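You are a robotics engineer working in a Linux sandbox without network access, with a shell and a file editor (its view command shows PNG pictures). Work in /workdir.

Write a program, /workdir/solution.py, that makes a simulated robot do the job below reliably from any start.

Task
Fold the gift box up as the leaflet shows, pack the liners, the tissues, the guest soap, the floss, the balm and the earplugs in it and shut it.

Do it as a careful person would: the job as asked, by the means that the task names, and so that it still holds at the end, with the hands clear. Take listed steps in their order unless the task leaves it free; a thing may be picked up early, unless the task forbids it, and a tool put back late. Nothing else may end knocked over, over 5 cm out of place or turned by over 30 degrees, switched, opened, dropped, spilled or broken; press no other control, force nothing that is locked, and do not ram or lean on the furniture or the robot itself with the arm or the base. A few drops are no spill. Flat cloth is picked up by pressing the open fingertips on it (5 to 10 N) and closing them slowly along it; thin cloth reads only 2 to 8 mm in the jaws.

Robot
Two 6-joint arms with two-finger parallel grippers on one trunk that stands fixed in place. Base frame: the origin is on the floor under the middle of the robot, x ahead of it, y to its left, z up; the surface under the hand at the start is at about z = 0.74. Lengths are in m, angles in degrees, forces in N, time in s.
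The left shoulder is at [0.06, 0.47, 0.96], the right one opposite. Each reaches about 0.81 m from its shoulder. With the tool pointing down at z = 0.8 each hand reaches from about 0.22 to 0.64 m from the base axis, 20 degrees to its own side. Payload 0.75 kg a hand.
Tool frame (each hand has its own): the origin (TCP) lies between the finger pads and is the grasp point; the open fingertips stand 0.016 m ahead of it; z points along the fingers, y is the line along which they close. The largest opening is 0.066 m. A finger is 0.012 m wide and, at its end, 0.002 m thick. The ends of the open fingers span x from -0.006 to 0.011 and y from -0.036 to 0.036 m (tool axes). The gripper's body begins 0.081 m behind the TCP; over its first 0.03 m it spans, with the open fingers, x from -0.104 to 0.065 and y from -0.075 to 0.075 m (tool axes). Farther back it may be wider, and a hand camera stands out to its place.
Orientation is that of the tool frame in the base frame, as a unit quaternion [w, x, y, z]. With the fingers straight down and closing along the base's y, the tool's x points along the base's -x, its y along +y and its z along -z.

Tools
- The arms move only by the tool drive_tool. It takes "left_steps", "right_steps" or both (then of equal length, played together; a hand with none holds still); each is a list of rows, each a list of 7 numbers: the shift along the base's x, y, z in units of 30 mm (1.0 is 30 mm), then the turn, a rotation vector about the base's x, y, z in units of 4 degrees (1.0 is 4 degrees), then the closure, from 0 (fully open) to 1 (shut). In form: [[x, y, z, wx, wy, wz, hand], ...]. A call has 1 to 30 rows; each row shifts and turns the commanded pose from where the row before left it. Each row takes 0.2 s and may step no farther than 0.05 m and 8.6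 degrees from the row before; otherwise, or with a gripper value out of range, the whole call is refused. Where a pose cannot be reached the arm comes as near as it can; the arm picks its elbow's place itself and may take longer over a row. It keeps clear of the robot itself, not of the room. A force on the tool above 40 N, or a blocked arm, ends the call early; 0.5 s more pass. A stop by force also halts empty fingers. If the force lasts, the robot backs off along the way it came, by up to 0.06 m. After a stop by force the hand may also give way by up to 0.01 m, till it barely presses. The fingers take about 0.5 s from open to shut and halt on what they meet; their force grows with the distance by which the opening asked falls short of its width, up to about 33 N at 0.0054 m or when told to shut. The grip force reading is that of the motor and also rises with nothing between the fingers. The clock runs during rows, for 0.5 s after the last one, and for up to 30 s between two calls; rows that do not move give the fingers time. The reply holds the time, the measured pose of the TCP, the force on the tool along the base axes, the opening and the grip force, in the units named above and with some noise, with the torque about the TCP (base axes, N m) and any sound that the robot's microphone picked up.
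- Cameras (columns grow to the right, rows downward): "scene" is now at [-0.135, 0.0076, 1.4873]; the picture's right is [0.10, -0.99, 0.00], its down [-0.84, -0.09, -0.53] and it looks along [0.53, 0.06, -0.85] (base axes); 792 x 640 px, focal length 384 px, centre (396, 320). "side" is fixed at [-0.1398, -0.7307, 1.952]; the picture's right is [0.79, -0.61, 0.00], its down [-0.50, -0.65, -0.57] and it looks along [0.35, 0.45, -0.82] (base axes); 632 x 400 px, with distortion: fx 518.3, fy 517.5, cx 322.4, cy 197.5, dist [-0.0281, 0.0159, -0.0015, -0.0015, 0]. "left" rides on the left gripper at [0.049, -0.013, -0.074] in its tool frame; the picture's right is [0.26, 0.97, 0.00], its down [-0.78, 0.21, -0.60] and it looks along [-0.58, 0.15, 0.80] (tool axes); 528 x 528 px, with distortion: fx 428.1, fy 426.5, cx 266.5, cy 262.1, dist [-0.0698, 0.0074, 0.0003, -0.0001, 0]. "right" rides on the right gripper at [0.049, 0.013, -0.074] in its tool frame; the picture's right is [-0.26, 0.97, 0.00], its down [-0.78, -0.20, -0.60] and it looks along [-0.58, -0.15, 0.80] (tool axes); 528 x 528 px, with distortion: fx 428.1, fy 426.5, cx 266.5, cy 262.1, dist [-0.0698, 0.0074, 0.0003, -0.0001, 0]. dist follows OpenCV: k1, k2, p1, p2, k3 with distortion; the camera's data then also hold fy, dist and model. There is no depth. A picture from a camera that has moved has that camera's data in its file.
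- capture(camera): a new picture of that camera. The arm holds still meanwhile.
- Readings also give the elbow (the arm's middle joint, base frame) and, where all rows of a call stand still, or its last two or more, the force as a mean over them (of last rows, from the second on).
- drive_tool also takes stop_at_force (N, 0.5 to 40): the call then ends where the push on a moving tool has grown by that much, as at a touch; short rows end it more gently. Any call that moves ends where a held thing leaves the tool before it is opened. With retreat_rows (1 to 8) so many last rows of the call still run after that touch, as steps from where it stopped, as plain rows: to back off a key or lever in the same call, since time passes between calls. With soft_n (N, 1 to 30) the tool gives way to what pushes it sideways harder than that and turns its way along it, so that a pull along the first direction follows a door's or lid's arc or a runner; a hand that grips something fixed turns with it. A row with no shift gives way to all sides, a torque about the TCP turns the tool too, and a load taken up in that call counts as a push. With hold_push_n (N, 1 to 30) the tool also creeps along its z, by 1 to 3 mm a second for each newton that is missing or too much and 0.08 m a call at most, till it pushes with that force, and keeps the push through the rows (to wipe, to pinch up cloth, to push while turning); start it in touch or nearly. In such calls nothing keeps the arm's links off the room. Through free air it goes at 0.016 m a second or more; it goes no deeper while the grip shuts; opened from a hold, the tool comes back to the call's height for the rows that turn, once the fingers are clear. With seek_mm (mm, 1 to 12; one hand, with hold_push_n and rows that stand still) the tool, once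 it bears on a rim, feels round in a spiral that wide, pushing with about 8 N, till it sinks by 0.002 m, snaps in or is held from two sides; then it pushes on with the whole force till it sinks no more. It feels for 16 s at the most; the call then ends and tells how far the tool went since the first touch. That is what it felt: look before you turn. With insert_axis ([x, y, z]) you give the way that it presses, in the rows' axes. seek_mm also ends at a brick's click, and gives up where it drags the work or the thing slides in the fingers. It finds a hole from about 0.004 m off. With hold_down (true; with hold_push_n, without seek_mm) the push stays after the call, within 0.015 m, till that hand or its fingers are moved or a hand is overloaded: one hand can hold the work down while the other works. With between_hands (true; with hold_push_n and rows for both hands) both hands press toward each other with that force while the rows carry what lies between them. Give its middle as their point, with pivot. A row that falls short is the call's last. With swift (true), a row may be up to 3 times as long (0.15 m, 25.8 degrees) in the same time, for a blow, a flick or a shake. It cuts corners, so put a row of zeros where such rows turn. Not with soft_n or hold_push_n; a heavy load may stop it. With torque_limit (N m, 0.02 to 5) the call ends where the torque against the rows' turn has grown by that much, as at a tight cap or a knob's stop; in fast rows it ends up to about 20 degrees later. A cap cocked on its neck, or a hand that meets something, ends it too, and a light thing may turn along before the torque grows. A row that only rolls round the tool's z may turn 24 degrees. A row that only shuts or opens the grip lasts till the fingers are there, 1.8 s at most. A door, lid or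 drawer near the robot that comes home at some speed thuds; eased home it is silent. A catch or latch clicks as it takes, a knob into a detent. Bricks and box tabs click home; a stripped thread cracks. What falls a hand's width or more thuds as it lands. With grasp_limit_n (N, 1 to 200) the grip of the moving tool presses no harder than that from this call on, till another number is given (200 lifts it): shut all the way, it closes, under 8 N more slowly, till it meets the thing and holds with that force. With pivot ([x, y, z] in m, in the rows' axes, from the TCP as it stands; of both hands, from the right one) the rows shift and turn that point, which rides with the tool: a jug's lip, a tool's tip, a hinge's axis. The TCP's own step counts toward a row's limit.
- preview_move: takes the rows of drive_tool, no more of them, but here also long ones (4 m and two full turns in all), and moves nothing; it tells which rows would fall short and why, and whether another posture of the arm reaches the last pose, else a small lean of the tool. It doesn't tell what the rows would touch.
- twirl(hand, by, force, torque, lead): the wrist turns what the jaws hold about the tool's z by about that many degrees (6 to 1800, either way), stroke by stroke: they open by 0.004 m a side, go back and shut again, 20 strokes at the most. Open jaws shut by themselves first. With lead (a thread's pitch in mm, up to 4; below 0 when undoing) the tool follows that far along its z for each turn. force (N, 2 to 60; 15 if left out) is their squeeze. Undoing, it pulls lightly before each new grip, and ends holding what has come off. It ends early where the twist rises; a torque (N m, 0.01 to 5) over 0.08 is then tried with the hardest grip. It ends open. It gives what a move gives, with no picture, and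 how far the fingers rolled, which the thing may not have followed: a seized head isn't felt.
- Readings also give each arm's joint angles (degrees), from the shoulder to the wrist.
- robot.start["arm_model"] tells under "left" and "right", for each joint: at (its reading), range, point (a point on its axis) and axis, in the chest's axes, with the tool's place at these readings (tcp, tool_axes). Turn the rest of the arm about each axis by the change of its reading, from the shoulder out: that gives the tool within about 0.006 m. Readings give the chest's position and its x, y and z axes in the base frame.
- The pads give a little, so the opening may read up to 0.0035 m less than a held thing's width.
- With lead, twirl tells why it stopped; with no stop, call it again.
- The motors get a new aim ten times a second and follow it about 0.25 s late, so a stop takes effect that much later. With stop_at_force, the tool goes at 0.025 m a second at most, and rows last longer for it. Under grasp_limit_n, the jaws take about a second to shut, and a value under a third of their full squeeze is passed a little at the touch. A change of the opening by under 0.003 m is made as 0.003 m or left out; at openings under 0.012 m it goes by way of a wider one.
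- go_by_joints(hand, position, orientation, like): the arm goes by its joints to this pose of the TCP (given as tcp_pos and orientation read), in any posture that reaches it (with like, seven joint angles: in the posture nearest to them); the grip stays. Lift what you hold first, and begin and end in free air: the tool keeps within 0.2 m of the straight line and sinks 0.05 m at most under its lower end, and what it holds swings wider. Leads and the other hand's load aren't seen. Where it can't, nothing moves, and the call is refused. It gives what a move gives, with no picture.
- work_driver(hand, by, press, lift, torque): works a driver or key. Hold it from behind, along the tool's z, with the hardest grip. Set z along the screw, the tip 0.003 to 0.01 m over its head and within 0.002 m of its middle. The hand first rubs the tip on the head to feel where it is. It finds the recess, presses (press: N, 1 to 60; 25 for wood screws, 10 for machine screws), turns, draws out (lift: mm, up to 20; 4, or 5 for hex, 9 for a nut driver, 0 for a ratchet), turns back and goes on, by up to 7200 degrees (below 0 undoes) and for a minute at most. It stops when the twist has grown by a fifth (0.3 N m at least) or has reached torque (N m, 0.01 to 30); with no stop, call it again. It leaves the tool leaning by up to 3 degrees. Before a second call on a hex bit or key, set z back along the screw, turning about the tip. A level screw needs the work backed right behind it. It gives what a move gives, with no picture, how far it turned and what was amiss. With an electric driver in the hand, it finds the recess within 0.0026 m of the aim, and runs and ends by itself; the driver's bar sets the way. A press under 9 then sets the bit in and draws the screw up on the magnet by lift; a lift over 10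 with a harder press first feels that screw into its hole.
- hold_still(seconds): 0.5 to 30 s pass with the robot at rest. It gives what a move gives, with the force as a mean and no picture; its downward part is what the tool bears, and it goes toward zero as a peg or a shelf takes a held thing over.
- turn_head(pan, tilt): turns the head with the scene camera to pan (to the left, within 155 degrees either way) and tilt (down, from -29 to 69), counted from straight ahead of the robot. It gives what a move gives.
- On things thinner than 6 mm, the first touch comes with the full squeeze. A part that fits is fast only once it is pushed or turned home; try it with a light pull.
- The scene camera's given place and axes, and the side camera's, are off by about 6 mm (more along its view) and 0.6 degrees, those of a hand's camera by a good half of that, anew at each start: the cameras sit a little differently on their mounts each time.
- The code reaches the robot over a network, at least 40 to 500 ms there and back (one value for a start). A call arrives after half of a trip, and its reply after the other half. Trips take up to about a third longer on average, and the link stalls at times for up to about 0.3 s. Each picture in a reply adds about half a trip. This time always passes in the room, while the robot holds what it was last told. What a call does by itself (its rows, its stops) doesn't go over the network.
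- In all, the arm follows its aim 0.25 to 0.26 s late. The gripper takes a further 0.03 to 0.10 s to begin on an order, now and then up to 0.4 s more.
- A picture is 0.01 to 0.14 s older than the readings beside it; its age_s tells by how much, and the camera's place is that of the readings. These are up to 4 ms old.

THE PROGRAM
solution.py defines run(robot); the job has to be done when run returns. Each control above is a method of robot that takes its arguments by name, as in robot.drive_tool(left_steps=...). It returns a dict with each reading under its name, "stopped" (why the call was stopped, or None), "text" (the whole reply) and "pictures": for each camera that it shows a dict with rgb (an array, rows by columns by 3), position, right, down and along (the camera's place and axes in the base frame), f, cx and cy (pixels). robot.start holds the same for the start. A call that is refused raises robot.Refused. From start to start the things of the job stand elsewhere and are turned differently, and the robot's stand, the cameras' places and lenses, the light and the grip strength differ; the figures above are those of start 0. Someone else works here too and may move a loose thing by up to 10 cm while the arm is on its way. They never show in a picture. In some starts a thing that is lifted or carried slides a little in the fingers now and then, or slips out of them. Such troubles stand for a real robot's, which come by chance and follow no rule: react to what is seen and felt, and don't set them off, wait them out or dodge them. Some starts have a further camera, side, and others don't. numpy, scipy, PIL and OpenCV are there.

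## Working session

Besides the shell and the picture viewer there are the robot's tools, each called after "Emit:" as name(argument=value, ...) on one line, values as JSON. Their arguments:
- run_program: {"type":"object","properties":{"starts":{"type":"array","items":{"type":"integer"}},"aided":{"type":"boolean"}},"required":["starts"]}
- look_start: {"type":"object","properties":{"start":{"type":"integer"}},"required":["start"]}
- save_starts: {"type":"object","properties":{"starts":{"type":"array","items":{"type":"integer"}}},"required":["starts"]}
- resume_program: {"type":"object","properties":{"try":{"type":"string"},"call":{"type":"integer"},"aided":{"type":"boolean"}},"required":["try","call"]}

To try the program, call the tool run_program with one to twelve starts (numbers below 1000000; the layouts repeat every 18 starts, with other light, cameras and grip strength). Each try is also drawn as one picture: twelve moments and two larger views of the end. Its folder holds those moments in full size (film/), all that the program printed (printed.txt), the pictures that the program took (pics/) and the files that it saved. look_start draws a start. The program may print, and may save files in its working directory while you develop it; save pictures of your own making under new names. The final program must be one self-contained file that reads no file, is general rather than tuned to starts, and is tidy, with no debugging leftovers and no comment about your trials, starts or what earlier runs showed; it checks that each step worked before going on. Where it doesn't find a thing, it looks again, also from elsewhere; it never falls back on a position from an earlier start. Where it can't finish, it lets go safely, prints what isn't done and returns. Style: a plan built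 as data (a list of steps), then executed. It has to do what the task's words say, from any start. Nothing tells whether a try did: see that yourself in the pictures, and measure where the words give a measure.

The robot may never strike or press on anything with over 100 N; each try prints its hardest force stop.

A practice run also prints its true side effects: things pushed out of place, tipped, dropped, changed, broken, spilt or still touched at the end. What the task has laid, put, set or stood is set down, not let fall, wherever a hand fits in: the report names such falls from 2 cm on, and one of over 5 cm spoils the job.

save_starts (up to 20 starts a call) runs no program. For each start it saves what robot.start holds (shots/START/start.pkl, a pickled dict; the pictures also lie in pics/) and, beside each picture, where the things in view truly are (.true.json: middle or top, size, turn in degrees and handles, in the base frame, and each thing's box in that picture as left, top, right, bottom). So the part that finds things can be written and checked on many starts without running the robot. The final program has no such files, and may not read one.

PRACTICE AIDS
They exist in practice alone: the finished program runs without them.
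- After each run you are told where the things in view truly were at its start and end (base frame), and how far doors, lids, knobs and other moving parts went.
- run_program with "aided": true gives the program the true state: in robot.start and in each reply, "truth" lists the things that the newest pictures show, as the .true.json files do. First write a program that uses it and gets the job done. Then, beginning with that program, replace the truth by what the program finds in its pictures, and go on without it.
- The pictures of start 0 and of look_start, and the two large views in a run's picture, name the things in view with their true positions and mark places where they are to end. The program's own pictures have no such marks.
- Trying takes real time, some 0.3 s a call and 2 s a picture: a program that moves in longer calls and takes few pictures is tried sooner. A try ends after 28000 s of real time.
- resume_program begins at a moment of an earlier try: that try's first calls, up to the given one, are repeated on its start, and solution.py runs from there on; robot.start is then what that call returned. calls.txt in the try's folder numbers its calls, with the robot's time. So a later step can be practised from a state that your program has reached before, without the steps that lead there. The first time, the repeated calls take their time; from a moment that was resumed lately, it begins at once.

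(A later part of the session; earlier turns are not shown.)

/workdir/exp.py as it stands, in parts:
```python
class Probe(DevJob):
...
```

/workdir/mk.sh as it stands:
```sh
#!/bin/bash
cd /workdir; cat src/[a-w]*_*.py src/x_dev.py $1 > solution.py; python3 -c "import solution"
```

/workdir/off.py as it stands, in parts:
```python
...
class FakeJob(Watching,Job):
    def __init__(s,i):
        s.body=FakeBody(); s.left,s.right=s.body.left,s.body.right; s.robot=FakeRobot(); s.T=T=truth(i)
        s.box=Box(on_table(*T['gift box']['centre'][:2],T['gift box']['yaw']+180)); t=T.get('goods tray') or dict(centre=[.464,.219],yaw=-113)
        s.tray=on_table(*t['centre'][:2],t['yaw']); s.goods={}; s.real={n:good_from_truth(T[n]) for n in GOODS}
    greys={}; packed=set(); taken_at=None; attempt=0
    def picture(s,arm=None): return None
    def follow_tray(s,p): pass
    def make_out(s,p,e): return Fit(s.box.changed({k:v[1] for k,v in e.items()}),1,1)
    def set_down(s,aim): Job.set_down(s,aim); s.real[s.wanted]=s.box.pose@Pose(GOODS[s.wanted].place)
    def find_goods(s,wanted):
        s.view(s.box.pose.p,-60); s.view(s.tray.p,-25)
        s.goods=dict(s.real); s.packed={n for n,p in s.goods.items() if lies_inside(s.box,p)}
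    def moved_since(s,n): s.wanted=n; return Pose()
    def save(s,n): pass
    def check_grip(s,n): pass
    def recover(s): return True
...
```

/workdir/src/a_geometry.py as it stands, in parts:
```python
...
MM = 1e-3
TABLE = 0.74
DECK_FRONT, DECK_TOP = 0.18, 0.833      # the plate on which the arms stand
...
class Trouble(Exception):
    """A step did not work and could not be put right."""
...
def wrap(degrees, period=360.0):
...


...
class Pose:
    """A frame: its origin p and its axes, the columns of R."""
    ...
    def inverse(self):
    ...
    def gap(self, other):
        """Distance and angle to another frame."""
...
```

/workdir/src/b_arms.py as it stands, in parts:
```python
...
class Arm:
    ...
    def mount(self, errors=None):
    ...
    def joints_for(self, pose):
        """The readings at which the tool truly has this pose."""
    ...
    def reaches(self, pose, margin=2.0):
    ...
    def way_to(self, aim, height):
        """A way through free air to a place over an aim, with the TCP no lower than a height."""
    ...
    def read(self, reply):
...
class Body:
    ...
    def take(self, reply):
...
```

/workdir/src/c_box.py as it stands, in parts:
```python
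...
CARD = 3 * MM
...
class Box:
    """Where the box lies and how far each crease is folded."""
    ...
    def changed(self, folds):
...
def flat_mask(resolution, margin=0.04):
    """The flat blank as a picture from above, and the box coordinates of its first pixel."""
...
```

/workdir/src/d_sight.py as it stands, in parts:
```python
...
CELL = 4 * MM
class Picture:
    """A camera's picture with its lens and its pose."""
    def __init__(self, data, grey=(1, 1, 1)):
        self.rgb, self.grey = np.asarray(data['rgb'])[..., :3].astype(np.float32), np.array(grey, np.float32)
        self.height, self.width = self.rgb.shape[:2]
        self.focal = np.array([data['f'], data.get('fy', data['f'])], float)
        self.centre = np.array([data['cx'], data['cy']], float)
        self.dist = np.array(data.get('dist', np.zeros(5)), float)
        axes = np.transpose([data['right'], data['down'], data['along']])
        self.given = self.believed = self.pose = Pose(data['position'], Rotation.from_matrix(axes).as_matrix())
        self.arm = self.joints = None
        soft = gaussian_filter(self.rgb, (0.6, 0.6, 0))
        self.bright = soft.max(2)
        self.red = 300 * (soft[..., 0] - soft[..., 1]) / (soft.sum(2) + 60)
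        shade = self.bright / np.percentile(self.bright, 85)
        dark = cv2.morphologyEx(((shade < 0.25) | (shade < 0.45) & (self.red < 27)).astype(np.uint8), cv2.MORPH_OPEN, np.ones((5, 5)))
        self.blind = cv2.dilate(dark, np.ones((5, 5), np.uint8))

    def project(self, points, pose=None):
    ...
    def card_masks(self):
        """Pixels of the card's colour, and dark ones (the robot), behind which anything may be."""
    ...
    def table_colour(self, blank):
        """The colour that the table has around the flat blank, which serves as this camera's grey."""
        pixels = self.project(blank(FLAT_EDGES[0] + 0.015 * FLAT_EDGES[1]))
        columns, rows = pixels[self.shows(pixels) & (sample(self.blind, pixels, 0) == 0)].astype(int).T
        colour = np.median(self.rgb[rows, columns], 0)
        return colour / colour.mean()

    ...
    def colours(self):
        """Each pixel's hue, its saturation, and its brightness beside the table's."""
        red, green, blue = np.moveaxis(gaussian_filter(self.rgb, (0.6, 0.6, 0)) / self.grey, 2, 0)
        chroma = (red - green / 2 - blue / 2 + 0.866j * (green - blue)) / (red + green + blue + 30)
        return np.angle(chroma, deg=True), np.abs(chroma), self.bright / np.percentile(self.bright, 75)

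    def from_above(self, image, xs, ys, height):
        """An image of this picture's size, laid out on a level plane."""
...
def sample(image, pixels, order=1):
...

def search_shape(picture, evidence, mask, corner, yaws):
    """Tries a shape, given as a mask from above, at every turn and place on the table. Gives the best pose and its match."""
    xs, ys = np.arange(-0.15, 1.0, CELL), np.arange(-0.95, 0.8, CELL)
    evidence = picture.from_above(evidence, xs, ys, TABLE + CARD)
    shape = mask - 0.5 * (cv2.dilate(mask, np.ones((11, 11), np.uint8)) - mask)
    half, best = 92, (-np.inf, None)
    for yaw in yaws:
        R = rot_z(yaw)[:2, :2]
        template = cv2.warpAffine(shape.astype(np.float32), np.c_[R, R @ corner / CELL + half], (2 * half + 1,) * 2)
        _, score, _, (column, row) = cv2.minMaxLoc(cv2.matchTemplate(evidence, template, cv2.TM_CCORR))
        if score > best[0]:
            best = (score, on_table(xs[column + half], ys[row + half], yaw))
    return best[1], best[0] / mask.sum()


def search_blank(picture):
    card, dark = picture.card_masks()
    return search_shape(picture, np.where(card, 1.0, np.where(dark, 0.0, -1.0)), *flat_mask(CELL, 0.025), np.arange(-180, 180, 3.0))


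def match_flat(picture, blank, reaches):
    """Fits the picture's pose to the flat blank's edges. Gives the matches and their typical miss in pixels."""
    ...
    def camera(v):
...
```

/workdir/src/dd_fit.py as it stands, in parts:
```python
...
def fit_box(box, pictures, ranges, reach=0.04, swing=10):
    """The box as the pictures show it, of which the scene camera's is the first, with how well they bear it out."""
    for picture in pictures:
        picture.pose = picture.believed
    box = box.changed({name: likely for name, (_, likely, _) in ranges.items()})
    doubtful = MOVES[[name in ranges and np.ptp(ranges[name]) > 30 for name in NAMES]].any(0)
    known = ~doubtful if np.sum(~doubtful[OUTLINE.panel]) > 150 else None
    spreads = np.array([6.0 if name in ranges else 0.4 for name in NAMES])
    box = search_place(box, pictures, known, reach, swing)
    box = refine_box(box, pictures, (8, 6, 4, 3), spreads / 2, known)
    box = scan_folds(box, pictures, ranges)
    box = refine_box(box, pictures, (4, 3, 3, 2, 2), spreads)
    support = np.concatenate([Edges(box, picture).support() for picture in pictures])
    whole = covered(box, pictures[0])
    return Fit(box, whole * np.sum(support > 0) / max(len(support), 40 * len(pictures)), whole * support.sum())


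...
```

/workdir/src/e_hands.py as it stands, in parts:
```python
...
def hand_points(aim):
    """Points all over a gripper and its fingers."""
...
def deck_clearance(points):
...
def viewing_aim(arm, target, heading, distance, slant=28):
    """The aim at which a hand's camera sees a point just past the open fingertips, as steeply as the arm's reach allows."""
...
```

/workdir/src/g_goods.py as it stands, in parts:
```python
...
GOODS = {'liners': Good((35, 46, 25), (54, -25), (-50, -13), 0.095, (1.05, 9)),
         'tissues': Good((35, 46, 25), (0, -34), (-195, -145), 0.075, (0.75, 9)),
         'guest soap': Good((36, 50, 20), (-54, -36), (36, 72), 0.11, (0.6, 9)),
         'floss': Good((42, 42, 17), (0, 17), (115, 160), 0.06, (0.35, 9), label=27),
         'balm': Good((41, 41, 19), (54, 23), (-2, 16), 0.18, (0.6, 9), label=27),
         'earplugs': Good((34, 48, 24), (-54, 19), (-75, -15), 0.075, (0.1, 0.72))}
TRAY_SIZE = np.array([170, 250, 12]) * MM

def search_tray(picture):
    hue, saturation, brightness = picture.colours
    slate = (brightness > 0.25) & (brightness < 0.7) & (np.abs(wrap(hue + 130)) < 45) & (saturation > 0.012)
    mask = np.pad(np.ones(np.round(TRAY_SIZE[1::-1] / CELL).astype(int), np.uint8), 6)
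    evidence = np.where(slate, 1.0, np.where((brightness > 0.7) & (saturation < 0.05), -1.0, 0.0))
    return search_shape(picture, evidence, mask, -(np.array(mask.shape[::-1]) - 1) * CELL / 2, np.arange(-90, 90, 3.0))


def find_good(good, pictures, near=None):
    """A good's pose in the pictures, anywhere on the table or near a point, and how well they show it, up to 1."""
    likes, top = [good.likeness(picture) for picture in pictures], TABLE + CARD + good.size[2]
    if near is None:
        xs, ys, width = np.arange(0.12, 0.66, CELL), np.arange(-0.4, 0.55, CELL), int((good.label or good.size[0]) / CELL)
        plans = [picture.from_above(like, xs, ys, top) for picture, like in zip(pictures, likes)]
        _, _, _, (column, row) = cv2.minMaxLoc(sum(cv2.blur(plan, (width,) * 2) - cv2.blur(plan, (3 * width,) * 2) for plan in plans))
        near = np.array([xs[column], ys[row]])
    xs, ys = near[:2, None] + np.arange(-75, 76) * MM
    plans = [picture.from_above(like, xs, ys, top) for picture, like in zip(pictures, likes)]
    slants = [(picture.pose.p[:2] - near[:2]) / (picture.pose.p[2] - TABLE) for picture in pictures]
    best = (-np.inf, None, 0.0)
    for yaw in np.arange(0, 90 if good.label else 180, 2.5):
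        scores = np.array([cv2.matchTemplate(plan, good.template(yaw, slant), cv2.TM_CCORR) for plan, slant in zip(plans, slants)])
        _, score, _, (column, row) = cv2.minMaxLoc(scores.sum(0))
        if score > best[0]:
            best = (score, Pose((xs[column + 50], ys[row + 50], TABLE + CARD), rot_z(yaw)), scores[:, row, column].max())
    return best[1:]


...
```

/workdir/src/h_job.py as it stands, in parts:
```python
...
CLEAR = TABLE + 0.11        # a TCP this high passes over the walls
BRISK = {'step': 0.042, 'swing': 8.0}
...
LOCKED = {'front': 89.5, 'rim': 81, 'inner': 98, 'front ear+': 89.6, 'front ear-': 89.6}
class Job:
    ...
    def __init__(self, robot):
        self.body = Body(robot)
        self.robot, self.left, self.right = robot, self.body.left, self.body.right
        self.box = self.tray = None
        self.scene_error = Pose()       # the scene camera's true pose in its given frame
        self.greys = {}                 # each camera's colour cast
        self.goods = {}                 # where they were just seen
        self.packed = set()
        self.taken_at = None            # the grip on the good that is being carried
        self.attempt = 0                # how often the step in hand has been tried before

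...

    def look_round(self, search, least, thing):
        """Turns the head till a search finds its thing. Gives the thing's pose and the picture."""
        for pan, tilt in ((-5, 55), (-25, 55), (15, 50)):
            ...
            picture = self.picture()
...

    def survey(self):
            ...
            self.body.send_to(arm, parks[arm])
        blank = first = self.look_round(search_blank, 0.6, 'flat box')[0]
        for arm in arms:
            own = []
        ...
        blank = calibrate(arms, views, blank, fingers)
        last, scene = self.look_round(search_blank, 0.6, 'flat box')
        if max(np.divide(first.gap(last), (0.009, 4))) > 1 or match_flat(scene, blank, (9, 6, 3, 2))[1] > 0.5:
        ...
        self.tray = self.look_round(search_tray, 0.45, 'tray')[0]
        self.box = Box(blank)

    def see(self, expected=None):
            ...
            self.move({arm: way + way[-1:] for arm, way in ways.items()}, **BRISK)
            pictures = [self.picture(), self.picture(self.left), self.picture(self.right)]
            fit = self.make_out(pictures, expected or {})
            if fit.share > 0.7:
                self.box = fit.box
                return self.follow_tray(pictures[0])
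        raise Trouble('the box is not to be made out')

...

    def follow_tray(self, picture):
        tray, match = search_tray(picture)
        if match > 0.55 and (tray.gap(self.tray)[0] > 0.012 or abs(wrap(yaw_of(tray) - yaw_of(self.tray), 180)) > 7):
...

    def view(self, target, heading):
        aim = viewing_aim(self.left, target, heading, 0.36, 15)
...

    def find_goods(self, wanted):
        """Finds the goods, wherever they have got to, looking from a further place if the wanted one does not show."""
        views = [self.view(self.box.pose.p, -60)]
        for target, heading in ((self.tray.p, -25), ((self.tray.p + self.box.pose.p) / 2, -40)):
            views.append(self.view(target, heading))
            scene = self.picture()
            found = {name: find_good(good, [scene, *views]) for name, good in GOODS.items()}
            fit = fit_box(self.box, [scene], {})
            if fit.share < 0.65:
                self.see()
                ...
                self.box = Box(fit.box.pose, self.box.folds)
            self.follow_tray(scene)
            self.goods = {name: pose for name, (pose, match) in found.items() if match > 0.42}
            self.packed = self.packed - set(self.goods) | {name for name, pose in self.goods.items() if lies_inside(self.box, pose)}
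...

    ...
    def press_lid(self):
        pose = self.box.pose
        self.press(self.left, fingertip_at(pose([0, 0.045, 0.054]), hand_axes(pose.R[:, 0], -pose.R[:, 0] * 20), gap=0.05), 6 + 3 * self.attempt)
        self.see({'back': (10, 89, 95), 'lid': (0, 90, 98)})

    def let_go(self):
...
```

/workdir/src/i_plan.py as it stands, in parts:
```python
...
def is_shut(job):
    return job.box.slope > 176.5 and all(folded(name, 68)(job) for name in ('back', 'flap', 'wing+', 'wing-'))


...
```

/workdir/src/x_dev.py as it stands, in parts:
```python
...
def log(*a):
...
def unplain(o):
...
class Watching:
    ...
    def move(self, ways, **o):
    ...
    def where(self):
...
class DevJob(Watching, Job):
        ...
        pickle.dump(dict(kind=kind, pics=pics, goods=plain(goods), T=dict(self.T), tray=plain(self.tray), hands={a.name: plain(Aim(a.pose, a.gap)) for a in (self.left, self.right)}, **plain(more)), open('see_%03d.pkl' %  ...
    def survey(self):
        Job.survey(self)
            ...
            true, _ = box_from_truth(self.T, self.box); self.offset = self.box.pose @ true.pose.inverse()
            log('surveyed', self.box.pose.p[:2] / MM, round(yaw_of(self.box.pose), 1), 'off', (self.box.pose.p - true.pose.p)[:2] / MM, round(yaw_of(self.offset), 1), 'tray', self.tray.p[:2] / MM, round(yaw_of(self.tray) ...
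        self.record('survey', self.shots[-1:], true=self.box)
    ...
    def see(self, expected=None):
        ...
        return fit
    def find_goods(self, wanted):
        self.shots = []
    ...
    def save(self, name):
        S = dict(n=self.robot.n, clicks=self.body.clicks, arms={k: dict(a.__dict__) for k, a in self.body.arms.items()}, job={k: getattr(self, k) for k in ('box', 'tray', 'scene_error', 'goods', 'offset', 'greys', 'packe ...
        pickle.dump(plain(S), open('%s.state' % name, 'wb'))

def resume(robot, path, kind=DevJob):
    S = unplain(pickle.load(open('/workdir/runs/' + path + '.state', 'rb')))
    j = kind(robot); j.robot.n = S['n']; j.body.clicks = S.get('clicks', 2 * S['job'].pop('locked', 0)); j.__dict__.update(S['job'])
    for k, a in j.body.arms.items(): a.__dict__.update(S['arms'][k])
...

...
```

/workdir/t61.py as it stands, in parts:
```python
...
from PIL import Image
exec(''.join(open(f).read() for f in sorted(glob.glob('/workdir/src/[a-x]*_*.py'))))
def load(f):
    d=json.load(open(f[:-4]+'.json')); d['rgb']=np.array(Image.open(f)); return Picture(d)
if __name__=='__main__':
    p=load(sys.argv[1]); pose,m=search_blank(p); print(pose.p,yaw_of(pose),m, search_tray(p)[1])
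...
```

```bash
cd /workdir && cp -r src /tmp/src_bak6 && python3 - <<'EOF'
def sub(p,*pairs):
    s=open(p).read()
    for a,b in pairs:
        assert s.count(a)==1,(p,a,s.count(a))
        s=s.replace(a,b)
    open(p,'w').write(s)
sub('src/d_sight.py',
("        self.blind = cv2.dilate(dark, np.ones((5, 5), np.uint8))\n",
 "        self.dark = cv2.dilate(dark, np.ones((5, 5), np.uint8))\n        self.blind = self.dark | cv2.erode((soft.min(2) > 247).astype(np.uint8), np.ones((7, 7), np.uint8))     # the robot, and glare\n"),
("(sample(self.blind, pixels, 0) == 0)].astype(int).T","(sample(self.dark, pixels, 0) == 0)].astype(int).T"),
("self.bright / np.percentile(self.bright, 75)","self.bright / min(np.percentile(self.bright, 75), 236)"),
('''def search_shape(picture, evidence, mask, corner, yaws):''','''def search_shape(pictures, weigh, mask, corner, yaws):'''),
("    evidence = picture.from_above(evidence, xs, ys, TABLE + CARD)\n","    evidence = np.clip(sum(picture.from_above(weigh(picture), xs, ys, TABLE + CARD) for picture in pictures), -1, 1)\n"),
('''def search_blank(picture):
    card, dark = picture.card_masks()
    return search_shape(picture, np.where(card, 1.0, np.where(dark, 0.0, -1.0)), *flat_mask(CELL, 0.025), np.arange(-180, 180, 3.0))
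''','''def search_blank(pictures):
    def weigh(picture):
        card, dark = picture.card_masks()
        return np.where(card, 1.0, np.where(dark, 0.0, -1.0))

    return search_shape(pictures, weigh, *flat_mask(CELL, 0.025), np.arange(-180, 180, 3.0))
'''))
s=open('src/g_goods.py').read()
old=s[s.index("def search_tray(picture):"):s.index("def find_good(")]
sub('src/g_goods.py',(old,'''def search_tray(pictures):
    def weigh(picture):
        hue, saturation, brightness = picture.colours
        slate = (brightness > 0.25) & (brightness < 0.7) & (np.abs(wrap(hue + 130)) < 45) & (saturation > 0.012)
        return np.where(slate, 1.0, np.where((brightness > 0.7) & (saturation < 0.05), -1.0, 0.0))

    mask = np.pad(np.ones(np.round(TRAY_SIZE[1::-1] / CELL).astype(int), np.uint8), 6)
    return search_shape(pictures, weigh, mask, -(np.array(mask.shape[::-1]) - 1) * CELL / 2, np.arange(-90, 90, 3.0))


'''))
s=open('src/h_job.py').read()
sub('src/h_job.py',
(s[s.index("    def look_round(self"):s.index("    def survey(self):")],'''    def view(self, arm, target, heading, distance=0.36):
        aim = viewing_aim(arm, target, heading, distance, 15)
        self.move({arm: arm.way_to(aim, CLEAR) + [aim]}, **BRISK)
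        return self.picture(arm)

    def overview(self):
        """The scene camera's picture, in a list that is empty where that camera is too dazzled to show the card."""
        return [self.picture()] if self.scene_shows else []

    def glance(self, search, least):
        """Turns the head till a search finds its thing. Gives the thing's pose, or None."""
        for pan, tilt in ((-5, 55), (-25, 55), (15, 50)):
            self.body.take(self.robot.turn_head(pan=pan, tilt=tilt))
            pose, match = search([self.picture()])
            if match > least:
                return pose
        return None

    def sweep(self, arm, search, thing):
        """Searches an arm's side of the table with its own camera. Gives the thing's pose."""
        start = arm.aim
        pose, match = search([self.view(arm, np.array([0.38, y * arm.side, TABLE]), -40 * arm.side, 0.45) for y in (0.34, 0.22, 0.1, -0.02)])
        self.move({arm: arm.way_to(start, CLEAR) + [start]}, **BRISK)
        if match < 0.45:
            raise Trouble(f'the {thing} is not to be seen')
        return pose

'''),
("        blank = first = self.look_round(search_blank, 0.6, 'flat box')[0]\n","        first = self.glance(search_blank, 0.6)\n        blank = first or self.sweep(self.right, search_blank, 'flat box')\n"),
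(s[s.index("        last, scene = self.look_round("):s.index("        self.box = Box(blank)")],'''        if first:
            last = self.glance(search_blank, 0.5)
            if not last or max(np.divide(first.gap(last), (0.009, 4))) > 1:
                raise Trouble('the box was moved')
            scene = self.picture()
            self.scene_shows = match_flat(scene, blank, (9, 6, 3, 2))[1] < 0.5
            self.scene_error, self.greys['scene'] = scene.given.inverse() @ scene.pose, scene.table_colour(blank)
        self.tray = (self.scene_shows and self.glance(search_tray, 0.45)) or self.sweep(self.left, search_tray, 'tray')
'''),
("        self.scene_error = Pose()       # the scene camera's true pose in its given frame\n","        self.scene_shows = False        # whether the scene camera makes out the card\n        self.scene_error = Pose()       # its true pose in its given frame\n"),
("        self.attempt = 0                # how often","        self.lid_pressed = False\n        self.attempt = 0                # how often"),
('''            pictures = [self.picture(), self.picture(self.left), self.picture(self.right)]
            fit = self.make_out(pictures, expected or {})
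''','''            scene = self.overview()
            fit = self.make_out(scene + [self.picture(self.left), self.picture(self.right)], expected or {})
'''),
("                return self.follow_tray(pictures[0])\n","                if scene:\n                    self.follow_tray(scene)\n                return\n"),
("    def follow_tray(self, picture):\n        tray, match = search_tray(picture)","    def follow_tray(self, pictures):\n        tray, match = search_tray(pictures)"),
(s[s.index("    def view(self, target, heading):"):s.index("    def find_goods(self, wanted):")],""),
("views = [self.view(self.box.pose.p, -60)]","views = [self.view(self.left, self.box.pose.p, -60)]"),
('''            views.append(self.view(target, heading))
            scene = self.picture()
            found = {name: find_good(good, [scene, *views]) for name, good in GOODS.items()}
            fit = fit_box(self.box, [scene], {})
''','''            views.append(self.view(self.left, target, heading))
            scene = self.overview()
            found = {name: find_good(good, scene + views) for name, good in GOODS.items()}
            fit = fit_box(self.box, scene or views[:1], {})
'''),
("            self.follow_tray(scene)\n            self.goods =","            self.follow_tray(scene or views)\n            self.goods ="),
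("6 + 3 * self.attempt)\n        self.see(","6 + 3 * self.attempt)\n        self.lid_pressed = True\n        self.see("))
sub('src/i_plan.py',("    return job.box.slope > 176.5 and all(","    return job.lid_pressed and job.box.slope > 176.5 and all("))
sub('src/dd_fit.py',("of which the scene camera's is the first,","of which the first has to show all of it,"))
sub('src/x_dev.py',("'offset', 'greys', 'packed')","'offset', 'greys', 'packed', 'scene_shows')"),("j = kind(robot); j.robot.n","j = kind(robot); j.scene_shows = True; j.robot.n"),
("'scene', to_vector","'scene', self.scene_shows, to_vector"))
sub('off.py',("s.view(s.box.pose.p,-60); s.view(s.tray.p,-25)","s.view(s.left,s.box.pose.p,-60); s.view(s.left,s.tray.p,-25)"),("greys={};","greys={}; scene_shows=True; lid_pressed=False;"))
EOF
cat > t62.py <<'EOF'
exec(open('off.py').read().split("if __name__")[0])
j=FakeJob(4)
for arm in (j.right,j.left):
    for y in (0.34,0.22,0.1,-0.02):
        a=viewing_aim(arm,np.array([0.38,y*arm.side,TABLE]),-40*arm.side,0.45,15); cam=a.pose@arm.mount()
        print(arm.name,y,a.pose.p/MM,cam.p/MM,np.degrees(np.arccos(-cam.R[2,2])).round(),arm.reaches(a.pose),arm.joints_for(a.pose), round(deck_clearance(hand_points(a))/MM))
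    try: j.sweep(arm,lambda p:(1,1),'x')
    except Exception as e: print(repr(e))
EOF
python3 t62.py; python3 off.py 4 23
cat > t63.py <<'EOF'
exec(open('t61.py').read().split("if __name__")[0])
for n in list(range(100,139))+[22]:
    p=load(f'shots/{n}/pics/000_scene.png'); T={t['name']:t for f in glob.glob(f'shots/{n}/pics/*.true.json') for t in json.load(open(f))['things']}
    pose,m=search_blank([p]); tr,mt=search_tray([p]); t=T.get('goods tray')
    print(n,'%.2f'%m,np.round((pose.p[:2]-T['gift box']['centre'][:2])/MM),'tray %.2f'%mt, t and np.round((tr.p[:2]-t['centre'][:2])/MM), end=' | ' if n%2==0 else '\n')
EOF
time python3 t63.py
```

```text
right 0.34 [ 254.6 -445.3 1063.7] [ 239.8 -457.7 1151.1] 15.0 True [ 16.  -18.5 111.1  -9.1 107.1 -39.9] 222
right 0.22 [ 254.6 -325.3 1063.7] [ 239.8 -337.7 1151.1] 15.0 True [ 37.4  -8.1 101.2  -1.  108.6 -17.5] 222
right 0.1 [ 254.6 -205.3 1063.7] [ 239.8 -217.7 1151.1] 15.0 True [ 51.2   8.   81.9   4.4 111.4  -2.8] 222
right -0.02 [ 254.6  -85.3 1063.7] [ 239.8  -97.7 1151.1] 15.0 True [ 59.8  31.3  46.4   8.6 122.6   8.3] 222
left 0.34 [ 254.6  445.3 1063.7] [ 239.8  457.7 1151.1] 15.0 True [ 16.  -18.5 111.1  -9.1 107.1 -39.9] 222
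left 0.22 [ 254.6  325.3 1063.7] [ 239.8  337.7 1151.1] 15.0 True [ 37.4  -8.1 101.2  -1.  108.6 -17.5] 222
left 0.1 [ 254.6  205.3 1063.7] [ 239.8  217.7 1151.1] 15.0 True [ 51.2   8.   81.9   4.4 111.4  -2.8] 222
left -0.02 [ 254.6   85.3 1063.7] [ 239.8   97.7 1151.1] 15.0 True [ 59.8  31.3  46.4   8.6 122.6   8.3] 222
######## layout 4
== 23 lower the lid, wings and flap inside ok 202 rows 0.3s
== 24 press the lid shut ok 22 rows 0.0s
rows 4056 calls 262 time 1047.0
100 1.01 [0. 3.] tray 0.38 [4. 5.] | 101 0.94 [ 6. 11.] tray 0.71 [3. 7.]
102 1.07 [  6. -10.] tray 0.67 [ 6. -5.] | 103 1.02 [7. 4.] tray 0.71 [ 7. 11.]
104 0.48 [-5. -3.] tray 0.61 [2. 0.] | 105 0.96 [-6.  5.] tray 0.73 [-6. -1.]
106 0.97 [-5.  0.] tray 0.60 [-5.  1.] | 107 1.03 [ 8. -2.] tray 0.75 [ 9. -6.]
108 1.05 [-5. -3.] tray 0.76 [ 0. -4.] | 109 1.03 [ 1. -4.] tray 0.52 [-161.  230.]
110 1.01 [16. 14.] tray 0.62 [19. 14.] | 111 1.02 [-6. -7.] tray 0.69 [-1. -9.]
112 0.89 [11. -6.] tray 0.66 None | 113 0.92 [2. 0.] tray 0.73 None
114 1.09 [-3.  2.] tray 0.69 None | 115 0.90 [1. 7.] tray 0.76 [4. 8.]
116 0.89 [-1.  5.] tray 0.20 [8. 5.] | 117 1.01 [14.  5.] tray 0.69 [19. 10.]
118 1.04 [ 4. 11.] tray 0.49 [-168.  337.] | 119 0.98 [-2.  7.] tray 0.52 [-1.  7.]
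120 1.05 [14. 10.] tray 0.66 None | 121 1.03 [-5.  0.] tray 0.70 [-9.  3.]
122 0.90 [-1. -7.] tray 0.70 None | 123 1.01 [-6. -7.] tray 0.74 [ -2. -13.]
124 0.87 [ 7. 12.] tray 0.61 [ 263. -735.] | 125 0.93 [-4.  1.] tray 0.75 [-3. -2.]
126 1.05 [-1.  5.] tray 0.73 [8. 8.] | 127 1.06 [ 9. -4.] tray 0.71 [19. -6.]
128 1.01 [ 4. -2.] tray 0.66 [7. 2.] | 129 1.08 [  2. -15.] tray 0.70 [ 7. -9.]
130 0.83 [7. 6.] tray 0.73 [3. 8.] | 131 0.83 [-2.  4.] tray 0.74 [ 114. -781.]
132 1.09 [-3.  2.] tray 0.69 [2. 6.] | 133 0.99 [-3.  3.] tray 0.25 [0. 4.]
134 0.95 [-9. 13.] tray 0.75 [4. 9.] | 135 0.10 [-30.  17.] tray 0.65 [23.  2.]
136 1.03 [ 8. -1.] tray 0.53 [12.  9.] | 137 0.94 [6. 3.] tray 0.79 [-205.  259.]
138 1.06 [ 2. 10.] tray 0.58 None | 22 -0.13 [-93. 522.] tray 0.50 None | 
real	0m28.174s
user	0m28.213s
sys	0m0.132s
```

```bash
cd /workdir && python3 - <<'EOF'
def sub(p,*pairs):
    s=open(p).read()
    for a,b in pairs:
        assert s.count(a)==1,(p,a,s.count(a))
        s=s.replace(a,b)
    open(p,'w').write(s)
sub('src/d_sight.py',
("        self.blind = self.dark | cv2.erode((soft.min(2) > 247).astype(np.uint8), np.ones((7, 7), np.uint8))     # the robot, and glare\n",
 "        glare = cv2.erode(((soft[..., 0] > 248) & (soft[..., 1] > 228)).astype(np.uint8), np.ones((7, 7), np.uint8))\n        self.blind = self.dark | glare\n"),
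('''    """Tries a shape, given as a mask from above, at every turn and place on the table. Gives the best pose and its match."""
    xs, ys = np.arange(-0.15, 1.0, CELL), np.arange(-0.95, 0.8, CELL)
''','''    """Tries a shape, given as a mask from above, at every turn and place within reach. Gives the best pose and its match."""
    half, best = 92, (-np.inf, None)
    xs, ys = (np.arange(low - half * CELL, high + half * CELL, CELL) for low, high in ((DECK_FRONT + 0.04, 0.62), (-0.4, 0.38)))
'''),
("    half, best = 92, (-np.inf, None)\n    for yaw in yaws:","    for yaw in yaws:"))
sub('src/h_job.py',("first = self.glance(search_blank, 0.6)","first = self.glance(search_blank, 0.75)"),("last = self.glance(search_blank, 0.5)","last = self.glance(search_blank, 0.6)"))
EOF
grep -n "DECK_FRONT *=\|DECK_FRONT," src/*.py | head -3
cat > t63.py <<'EOF'
exec(open('t61.py').read().split("if __name__")[0])
for n in list(range(100,139))+[22]:
    p=load(f'shots/{n}/pics/000_scene.png'); T={t['name']:t for f in glob.glob(f'shots/{n}/pics/*.true.json') for t in json.load(open(f))['things']}
    pose,m=search_blank([p]); 
    if m>.4: p.grey=p.table_colour(pose)
    tr,mt=search_tray([p]); t=T.get('goods tray') or dict(centre=np.mean([T[g]['centre'] for g in GOODS],0))
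    print(n,'%.2f'%m,np.round((pose.p[:2]-T['gift box']['centre'][:2])/MM),'tray %.2f'%mt, t and np.round((tr.p[:2]-t['centre'][:2])/MM), end=' | ' if n%3<2 else '\n')
EOF
cat > t64.py <<'EOF'
import glob,json
exec(''.join(open(f).read() for f in sorted(glob.glob('/workdir/src/[a-x]*_*.py'))))
def pic(d,gain=1):
    rgb=np.clip(cv2.imdecode(np.frombuffer(d['png'],np.uint8),1)*float(gain),0,255); P=unplain(d['pose'])
    p=Picture(dict(rgb=rgb,f=d['focal'][0],fy=d['focal'][1],cx=d['centre'][0],cy=d['centre'][1],dist=d['dist'],position=P.p,right=P.R[:,0],down=P.R[:,1],along=P.R[:,2]),d['grey']); p.arm=d['arm']; return p
if __name__=='__main__':
  gains=eval(sys.argv[1])
  for run in sys.argv[2:]:
    out=[]
    for f in sorted(glob.glob(f'runs/{run}/see_*.pkl')):
        r=pickle.load(open(f,'rb'))
        if r['kind']!='box': continue
        prior,true,old=unplain(r['prior']),unplain(r['true']),unplain(r['fit'])
        pics=[pic(d,g) for d,g in zip(r['pics'],gains) if g]
        fit=make_out(prior.changed(LOCKED) if r['locked'] else prior,pics,r['expected'],LOCKED if r['locked'] else ())
        b=fit.box; bad=['%s %.0f(%.0f/%.0f)'%(n,b.folds[n],old.folds[n],true.folds[n]) for n in b.folds if abs(b.folds[n]-old.folds[n])>4 and (n not in r['fresh'] or abs(b.folds[n]-true.folds[n])>4)]
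        d=b.pose.gap(old.pose)[0]/MM
        out.append('%s:%.2f'%(f[-7:-4],fit.share)+(' D%.0f'%d)*int(d>2.5)+''.join(' '+x for x in bad))
    print(run,' | '.join(out),flush=True)
EOF
export OMP_NUM_THREADS=1 OPENBLAS_NUM_THREADS=1; (python3 t63.py; python3 t64.py 0,1,1 117_start19) > o1.txt 2>&1 & python3 t64.py 0,1,1 117_start25 117_start28 > o2.txt 2>&1; wait; cat o1.txt o2.txt
```

```text
src/a_geometry.py:18:DECK_FRONT, DECK_TOP = 0.18, 0.833      # the plate on which the arms stand
src/e_hands.py:48:    return np.hypot(np.maximum(points[:, 0] - DECK_FRONT, 0), np.maximum(points[:, 2] - DECK_TOP, 0)).min()
100 1.01 [-2.  5.] tray 0.30 [-166.  283.] | 101 0.94 [ 4. 13.] tray 0.71 [1. 9.]
102 1.07 [  8. -12.] tray 0.68 [ 8. -7.] | 103 1.02 [5. 6.] tray 0.70 [ 5. 13.] | 104 0.48 [-3. -1.] tray 0.71 [ 0. -2.]
105 0.96 [-8.  3.] tray 0.71 [-4. -3.] | 106 0.98 [-3.  2.] tray 0.76 [-3. -1.] | 107 1.03 [10. -4.] tray 0.75 [ 7. -4.]
108 1.05 [-3. -5.] tray 0.73 [-2. -2.] | 109 1.03 [ 3. -6.] tray 0.46 [ 9. -4.] | 110 1.01 [14. 12.] tray 0.66 [17. 12.]
111 1.02 [-4. -9.] tray 0.73 [-3. -7.] | 112 0.89 [13. -8.] tray 0.66 [14. -6.] | 113 0.92 [ 0. -2.] tray 0.74 [ 0. -3.]
114 1.08 [-1.  0.] tray 0.68 [0. 8.] | 115 0.90 [3. 9.] tray 0.76 [6. 6.] | 116 0.89 [1. 7.] tray 0.74 [6. 3.]
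117 1.01 [12.  3.] tray 0.68 [17.  8.] | 118 1.04 [6. 9.] tray 0.36 [-166.  283.] | 119 0.98 [-4.  9.] tray 0.66 [-3.  9.]
120 1.05 [16.  8.] tray 0.62 [20.  9.] | 121 1.04 [-7.  2.] tray 0.72 [-11.   5.] | 122 0.90 [ 1. -5.] tray 0.72 [-0. -2.]
123 1.01 [-4. -5.] tray 0.74 [  0. -11.] | 124 0.87 [ 9. 14.] tray 0.46 [13. 11.] | 125 0.93 [-2.  3.] tray 0.75 [-1.  0.]
126 1.05 [1. 3.] tray 0.73 [6. 6.] | 127 1.06 [11. -6.] tray 0.69 [17. -4.] | 128 1.02 [2. 0.] tray 0.65 [9. 4.]
129 1.08 [  4. -13.] tray 0.68 [ 5. -7.] | 130 0.83 [5. 8.] tray 0.72 [ 1. 10.] | 131 0.83 [-4.  6.] tray 0.44 [-8. -3.]
132 1.08 [-1.  0.] tray 0.69 [0. 4.] | 133 0.99 [-1.  5.] tray 0.71 [-2.  2.] | 134 0.95 [-11.  15.] tray 0.73 [2. 7.]
135 0.10 [-28.  15.] tray 0.64 [21.  4.] | 136 1.03 [10. -3.] tray 0.44 [14.  7.] | 137 0.94 [4. 1.] tray 0.70 [1. 1.]
138 1.07 [4. 8.] tray 0.65 [11. 13.] | 22 -0.23 [-91. 468.] tray 0.42 [6. 2.] | 117_start19 048:0.95 | 060:0.92 | 072:0.91 front ear+ -18(-36/-36) | 083:0.99 | 095:0.93 | 107:0.98 | 118:0.98 | 130:0.99 | 144:0.99 | 155:0.99 | 167:0.99 | 180:1.00 | 191:0.99 | 204:1.00 | 212:0.99 | 223:0.95 | 246:0.90 | 257:0.97 | 271:0.95 | 287:0.94 | 300:0.94 | 311:0.96 | 325:0.94 | 338:0.96 | 349:0.94 | 426:0.90 | 451:0.87 flap 61(72/90)
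117_start25 046:0.93 | 058:0.94 | 070:0.97 front ear+ -17(-35/-35) | 081:0.98 | 093:0.93 | 105:0.98 | 116:0.98 front ear+ -48(-36/-36) | 128:0.99 | 142:0.99 | 153:1.00 | 165:1.00 | 178:1.00 | 191:1.00 | 199:1.00 | 210:0.97 front 18(12/12) | 230:0.90 | 241:0.97 | 255:0.96 | 271:0.96 | 287:0.96 | 300:0.96 | 311:0.95 | 387:0.92 | 412:0.85 back ear+ 83(95/95) wing+ 92(88/88)
117_start28 046:0.96 | 058:0.95 | 070:0.93 front ear+ -28(-41/-41) | 081:0.98 | 093:0.93 | 105:0.98 | 116:0.97 | 128:0.98 | 142:0.99 | 154:0.99 | 165:1.00 | 178:1.00 | 191:1.00 | 199:1.00 | 210:0.99 | 237:0.91 | 248:0.97 | 262:0.96 | 278:0.94 | 294:0.94 | 307:0.94 | 318:0.94 | 394:0.93 | 419:0.84 lid 85(91/92) side+ 91(97/97) back ear+ 85(98/98) side- 91(100/100)
```

```bash
cd /workdir && sed -i "s/for name in ('back', 'flap', 'wing+', 'wing-'))/for name in ('back', 'wing+', 'wing-'))/" src/i_plan.py && cat probe.py > exp.py; cat >> exp.py <<'EOF'
def run(robot):
    j = Probe(robot)
    try: j.survey(); log('q', j.body.reply['clock']); j.see()
    except Trouble as t: log(t)
    j.save('end')
EOF
./mk.sh exp.py
```

```text
(no output)
```

Emit:
run_program(starts=[22,109,135,119], aided=true)

```text
start 22: the program ran to its end; ended at 110 s after 62 calls; force stops 0; side effects: none; picture: runs/120_start22/film.png
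truly, at the start (base frame, m): gift box middle [0.311, -0.092, 0.741], turned -163.0 degrees; liners middle [0.414, 0.305, 0.757], turned -100.0 degrees; gift box inside top [0.312, -0.094, 0.743], turned -163.0 degrees; tissues middle [0.324, 0.24, 0.757], turned -96.0 degrees; guest soap middle [0.337, 0.318, 0.754], turned -104.0 degrees; floss middle [0.388, 0.151, 0.752], turned 165.0 degrees; balm middle [0.401, 0.228, 0.753], turned -180.0 degrees; earplugs middle [0.311, 0.164, 0.756], turned -98.0 degrees; gift box front wall middle [0.282, 0.005, 0.741], turned to -0.0 degrees (shut 90.0, open 0.0); gift box wall top middle [0.274, 0.033, 0.741], turned to -0.0 degrees (shut 90.0, open 0.0); gift box inner wall middle [0.266, 0.059, 0.741], turned to -0.0 degrees (shut 90.0, open 0.0); gift box left front ear middle [0.403, 0.043, 0.741], turned to -0.0 degrees (shut 90.0, open 0.0); gift box right front ear middle [0.161, -0.031, 0.741], turned to -0.0 degrees (shut 90.0, open 0.0); gift box left side middle [0.433, -0.055, 0.741], turned to 0.0 degrees (shut 90.0, open 0.0); gift box right side middle [0.19, -0.129, 0.741], turned to 0.0 degrees (shut 90.0, open 0.0); gift box back wall middle [0.341, -0.189, 0.741], turned to -0.0 degrees (shut 90.0, open 0.0)
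truly, at the end (base frame, m): gift box middle [0.311, -0.092, 0.741], turned -163.0 degrees; liners middle [0.414, 0.305, 0.757], turned -100.0 degrees; gift box inside top [0.312, -0.094, 0.743], turned -163.0 degrees; tissues middle [0.324, 0.24, 0.757], turned -96.0 degrees; guest soap middle [0.337, 0.318, 0.754], turned -104.0 degrees; floss middle [0.388, 0.151, 0.752], turned 165.0 degrees; balm middle [0.401, 0.228, 0.753], turned -180.0 degrees; earplugs middle [0.311, 0.164, 0.756], turned -98.0 degrees; gift box lid middle [0.369, -0.282, 0.741], turned to 0.0 degrees (shut 90.0, open 0.0); gift box inner wall middle [0.266, 0.059, 0.741], turned to -0.0 degrees (shut 90.0, open 0.0); gift box back wall middle [0.341, -0.189, 0.741], turned to -0.0 degrees (shut 90.0, open 0.0); gift box wall top middle [0.274, 0.033, 0.741], turned to -0.0 degrees (shut 90.0, open 0.0); gift box left lid wing middle [0.481, -0.251, 0.741], turned to 0.0 degrees (shut 90.0, open 0.0); gift box front wall middle [0.282, 0.005, 0.741], turned to -0.0 degrees (shut 90.0, open 0.0); gift box left back ear middle [0.462, -0.152, 0.741], turned to 0.0 degrees (shut 90.0, open 0.0); gift box lid flap middle [0.396, -0.37, 0.741], turned to 0.0 degrees (shut 90.0, open 0.0)
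truly, parts that move: gift box front wall turns from 90 (shut) to 0 (open) degrees: -0 at the start, -0 to -0 on the way, -0 at the end; gift box wall top turns from 90 (shut) to 0 (open) degrees: -0 at the start, -0 to -0 on the way, -0 at the end; gift box inner wall turns from 90 (shut) to 0 (open) degrees: -0 at the start, -0 to -0 on the way, -0 at the end; gift box left front ear turns from 90 (shut) to 0 (open) degrees: -0 at the start, -0 to -0 on the way, -0 at the end; gift box right front ear turns from 90 (shut) to 0 (open) degrees: -0 at the start, -0 to -0 on the way, -0 at the end; gift box left side turns from 90 (shut) to 0 (open) degrees: 0 at the start, 0 to 0 on the way, 0 at the end; gift box right side turns from 90 (shut) to 0 (open) degrees: 0 at the start, 0 to 0 on the way, 0 at the end; gift box back wall turns from 90 (shut) to 0 (open) degrees: -0 at the start, -0 to -0 on the way, -0 at the end

start 109: the program ran to its end; ended at 80 s after 47 calls; force stops 0; side effects: none; picture: runs/120_start109/film.png
truly, at the start (base frame, m): gift box middle [0.377, -0.15, 0.741], turned -161.0 degrees; liners middle [0.297, 0.172, 0.757], turned 45.0 degrees; gift box inside top [0.377, -0.152, 0.743], turned -161.0 degrees; tissues middle [0.407, 0.173, 0.757], turned 49.0 degrees; guest soap middle [0.352, 0.117, 0.754], turned 41.0 degrees; floss middle [0.406, 0.283, 0.752], turned -50.0 degrees; balm middle [0.351, 0.227, 0.753], turned -35.0 degrees; earplugs middle [0.461, 0.228, 0.756], turned 47.0 degrees; gift box front wall middle [0.343, -0.054, 0.741], turned to -0.0 degrees (shut 90.0, open 0.0); gift box wall top middle [0.333, -0.027, 0.741], turned to -0.0 degrees (shut 90.0, open 0.0); gift box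 inner wall middle [0.324, -0.001, 0.741], turned to -0.0 degrees (shut 90.0, open 0.0); gift box left front ear middle [0.462, -0.011, 0.741], turned to -0.0 degrees (shut 90.0, open 0.0); gift box right front ear middle [0.223, -0.095, 0.741], turned to -0.0 degrees (shut 90.0, open 0.0); goods tray middle [0.379, 0.2, 0.746], turned -45.0 degrees; gift box left side middle [0.496, -0.108, 0.741], turned to 0.0 degrees (shut 90.0, open 0.0); gift box right side middle [0.257, -0.192, 0.741], turned to 0.0 degrees (shut 90.0, open 0.0)
truly, at the end (base frame, m): gift box middle [0.377, -0.15, 0.741], turned -161.0 degrees; liners middle [0.297, 0.172, 0.757], turned 45.0 degrees; gift box inside top [0.377, -0.152, 0.743], turned -161.0 degrees; tissues middle [0.407, 0.173, 0.757], turned 49.0 degrees; guest soap middle [0.352, 0.117, 0.754], turned 41.0 degrees; floss middle [0.406, 0.283, 0.752], turned -50.0 degrees; balm middle [0.351, 0.227, 0.753], turned -35.0 degrees; earplugs middle [0.461, 0.228, 0.756], turned 47.0 degrees; gift box lid middle [0.443, -0.337, 0.741], turned to 0.0 degrees (shut 90.0, open 0.0); gift box right lid wing middle [0.334, -0.379, 0.741], turned to 0.0 degrees (shut 90.0, open 0.0); gift box inner wall middle [0.324, -0.001, 0.741], turned to -0.0 degrees (shut 90.0, open 0.0); gift box lid flap middle [0.473, -0.424, 0.741], turned to 0.0 degrees (shut 90.0, open 0.0); goods tray middle [0.379, 0.2, 0.746], turned -45.0 degrees; gift box wall top middle [0.333, -0.027, 0.741], turned to -0.0 degrees (shut 90.0, open 0.0); gift box back wall middle [0.411, -0.246, 0.741], turned to -0.0 degrees (shut 90.0, open 0.0); gift box front wall middle [0.343, -0.054, 0.741], turned to -0.0 degrees (shut 90.0, open 0.0)
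truly, parts that move: gift box front wall turns from 90 (shut) to 0 (open) degrees: -0 at the start, -0 to -0 on the way, -0 at the end; gift box wall top turns from 90 (shut) to 0 (open) degrees: -0 at the start, -0 to -0 on the way, -0 at the end; gift box inner wall turns from 90 (shut) to 0 (open) degrees: -0 at the start, -0 to -0 on the way, -0 at the end; gift box left front ear turns from 90 (shut) to 0 (open) degrees: -0 at the start, -0 to -0 on the way, -0 at the end; gift box right front ear turns from 90 (shut) to 0 (open) degrees: -0 at the start, -0 to -0 on the way, -0 at the end; gift box left side turns from 90 (shut) to 0 (open) degrees: 0 at the start, 0 to 0 on the way, 0 at the end; gift box right side turns from 90 (shut) to 0 (open) degrees: 0 at the start, 0 to 0 on the way, 0 at the end; gift box right lid wing turns from 90 (shut) to 0 (open) degrees: 0 at the start, 0 to 0 on the way, 0 at the end

start 135: the program ran to its end; ended at 96 s after 60 calls; force stops 0; side effects: none; picture: runs/120_start135/film.png
truly, at the start (base frame, m): gift box middle [0.34, -0.287, 0.741], turned -166.0 degrees; liners middle [0.429, 0.173, 0.757], turned -105.0 degrees; gift box inside top [0.34, -0.289, 0.743], turned -166.0 degrees; tissues middle [0.333, 0.118, 0.757], turned -101.0 degrees; guest soap middle [0.353, 0.193, 0.754], turned -109.0 degrees; floss middle [0.389, 0.023, 0.752], turned 160.0 degrees; balm middle [0.409, 0.098, 0.753], turned 175.0 degrees; earplugs middle [0.313, 0.043, 0.756], turned -103.0 degrees; gift box left front ear middle [0.437, -0.157, 0.741], turned to -0.0 degrees (shut 90.0, open 0.0); gift box front wall middle [0.315, -0.189, 0.741], turned to -0.0 degrees (shut 90.0, open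 0.0); gift box wall top middle [0.308, -0.161, 0.741], turned to -0.0 degrees (shut 90.0, open 0.0); gift box inner wall middle [0.301, -0.134, 0.741], turned to -0.0 degrees (shut 90.0, open 0.0); goods tray middle [0.371, 0.108, 0.746], turned 165.0 degrees; gift box left side middle [0.462, -0.256, 0.741], turned to 0.0 degrees (shut 90.0, open 0.0); gift box right front ear middle [0.192, -0.219, 0.741], turned to -0.0 degrees (shut 90.0, open 0.0); gift box left back ear middle [0.487, -0.354, 0.741], turned to 0.0 degrees (shut 90.0, open 0.0)
truly, at the end (base frame, m): gift box middle [0.34, -0.287, 0.741], turned -166.0 degrees; liners middle [0.429, 0.173, 0.757], turned -105.0 degrees; gift box inside top [0.34, -0.289, 0.743], turned -166.0 degrees; tissues middle [0.333, 0.118, 0.757], turned -101.0 degrees; guest soap middle [0.353, 0.193, 0.754], turned -109.0 degrees; floss middle [0.389, 0.023, 0.752], turned 160.0 degrees; balm middle [0.409, 0.098, 0.753], turned 175.0 degrees; earplugs middle [0.313, 0.043, 0.756], turned -103.0 degrees; gift box inner wall middle [0.301, -0.134, 0.741], turned to -0.0 degrees (shut 90.0, open 0.0); gift box wall top middle [0.308, -0.161, 0.741], turned to -0.0 degrees (shut 90.0, open 0.0); gift box front wall middle [0.315, -0.189, 0.741], turned to -0.0 degrees (shut 90.0, open 0.0); gift box lid middle [0.388, -0.479, 0.741], turned to 0.0 degrees (shut 90.0, open 0.0); gift box right front ear middle [0.192, -0.219, 0.741], turned to -0.0 degrees (shut 90.0, open 0.0); gift box back wall middle [0.365, -0.386, 0.741], turned to -0.0 degrees (shut 90.0, open 0.0); gift box left lid wing middle [0.502, -0.454, 0.741], turned to 0.0 degrees (shut 90.0, open 0.0); gift box left back ear middle [0.487, -0.354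, 0.741], turned to 0.0 degrees (shut 90.0, open 0.0)
truly, parts that move: gift box left front ear turns from 90 (shut) to 0 (open) degrees: -0 at the start, -0 to -0 on the way, -0 at the end; gift box front wall turns from 90 (shut) to 0 (open) degrees: -0 at the start, -0 to -0 on the way, -0 at the end; gift box wall top turns from 90 (shut) to 0 (open) degrees: -0 at the start, -0 to -0 on the way, -0 at the end; gift box inner wall turns from 90 (shut) to 0 (open) degrees: -0 at the start, -0 to -0 on the way, -0 at the end; gift box left side turns from 90 (shut) to 0 (open) degrees: 0 at the start, 0 to 0 on the way, 0 at the end; gift box right front ear turns from 90 (shut) to 0 (open) degrees: -0 at the start, -0 to -0 on the way, -0 at the end; gift box left back ear turns from 90 (shut) to 0 (open) degrees: 0 at the start, 0 to 0 on the way, 0 at the end; gift box back wall turns from 90 (shut) to 0 (open) degrees: -0 at the start, -0 to -0 on the way, -0 at the end

start 119: the program ran to its end; ended at 87 s after 45 calls; force stops 0; side effects: none; picture: runs/120_start119/film.png
truly, at the start (base frame, m): gift box middle [0.344, -0.209, 0.741], turned -152.0 degrees; liners middle [0.395, 0.086, 0.757], turned 95.0 degrees; gift box inside top [0.345, -0.211, 0.743], turned -152.0 degrees; tissues middle [0.466, 0.171, 0.757], turned 99.0 degrees; guest soap middle [0.473, 0.093, 0.754], turned 91.0 degrees; floss middle [0.381, 0.241, 0.752], turned 0.0 degrees; balm middle [0.388, 0.164, 0.753], turned 15.0 degrees; earplugs middle [0.459, 0.248, 0.756], turned 97.0 degrees; gift box front wall middle [0.296, -0.119, 0.741], turned to -0.0 degrees (shut 90.0, open 0.0); gift box wall top middle [0.283, -0.094, 0.741],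 turned to -0.0 degrees (shut 90.0, open 0.0); gift box inner wall middle [0.269, -0.07, 0.741], turned to -0.0 degrees (shut 90.0, open 0.0); gift box left front ear middle [0.407, -0.059, 0.741], turned to -0.0 degrees (shut 90.0, open 0.0); gift box left side middle [0.456, -0.15, 0.741], turned to 0.0 degrees (shut 90.0, open 0.0); gift box right front ear middle [0.184, -0.178, 0.741], turned to -0.0 degrees (shut 90.0, open 0.0); goods tray middle [0.427, 0.167, 0.746], turned 5.0 degrees; gift box right side middle [0.232, -0.269, 0.741], turned to 0.0 degrees (shut 90.0, open 0.0)
truly, at the end (base frame, m): gift box middle [0.344, -0.209, 0.741], turned -152.0 degrees; liners middle [0.395, 0.086, 0.757], turned 95.0 degrees; gift box inside top [0.345, -0.211, 0.743], turned -152.0 degrees; tissues middle [0.466, 0.171, 0.757], turned 99.0 degrees; guest soap middle [0.473, 0.093, 0.754], turned 91.0 degrees; floss middle [0.381, 0.241, 0.752], turned 0.0 degrees; balm middle [0.388, 0.164, 0.753], turned 15.0 degrees; earplugs middle [0.459, 0.248, 0.756], turned 97.0 degrees; gift box inner wall middle [0.269, -0.07, 0.741], turned to -0.0 degrees (shut 90.0, open 0.0); gift box lid middle [0.437, -0.384, 0.741], turned to 0.0 degrees (shut 90.0, open 0.0); gift box wall top middle [0.283, -0.094, 0.741], turned to -0.0 degrees (shut 90.0, open 0.0); gift box back wall middle [0.392, -0.299, 0.741], turned to -0.0 degrees (shut 90.0, open 0.0); gift box front wall middle [0.296, -0.119, 0.741], turned to -0.0 degrees (shut 90.0, open 0.0); gift box right lid wing middle [0.336, -0.441, 0.741], turned to 0.0 degrees (shut 90.0, open 0.0); gift box lid flap middle [0.48, -0.465, 0.741], turned to 0.0 degrees (shut 90.0, open 0.0); gift box right back ear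 middle [0.28, -0.358, 0.741], turned to 0.0 degrees (shut 90.0, open 0.0)
truly, parts that move: gift box front wall turns from 90 (shut) to 0 (open) degrees: -0 at the start, -0 to -0 on the way, -0 at the end; gift box wall top turns from 90 (shut) to 0 (open) degrees: -0 at the start, -0 to -0 on the way, -0 at the end; gift box inner wall turns from 90 (shut) to 0 (open) degrees: -0 at the start, -0 to -0 on the way, -0 at the end; gift box left front ear turns from 90 (shut) to 0 (open) degrees: -0 at the start, -0 to -0 on the way, -0 at the end; gift box left side turns from 90 (shut) to 0 (open) degrees: 0 at the start, 0 to 0 on the way, 0 at the end; gift box right front ear turns from 90 (shut) to 0 (open) degrees: -0 at the start, -0 to -0 on the way, -0 at the end; gift box right side turns from 90 (shut) to 0 (open) degrees: 0 at the start, 0 to 0 on the way, 0 at the end; gift box right lid wing turns from 90 (shut) to 0 (open) degrees: 0 at the start, 0 to 0 on the way, 0 at the end
```

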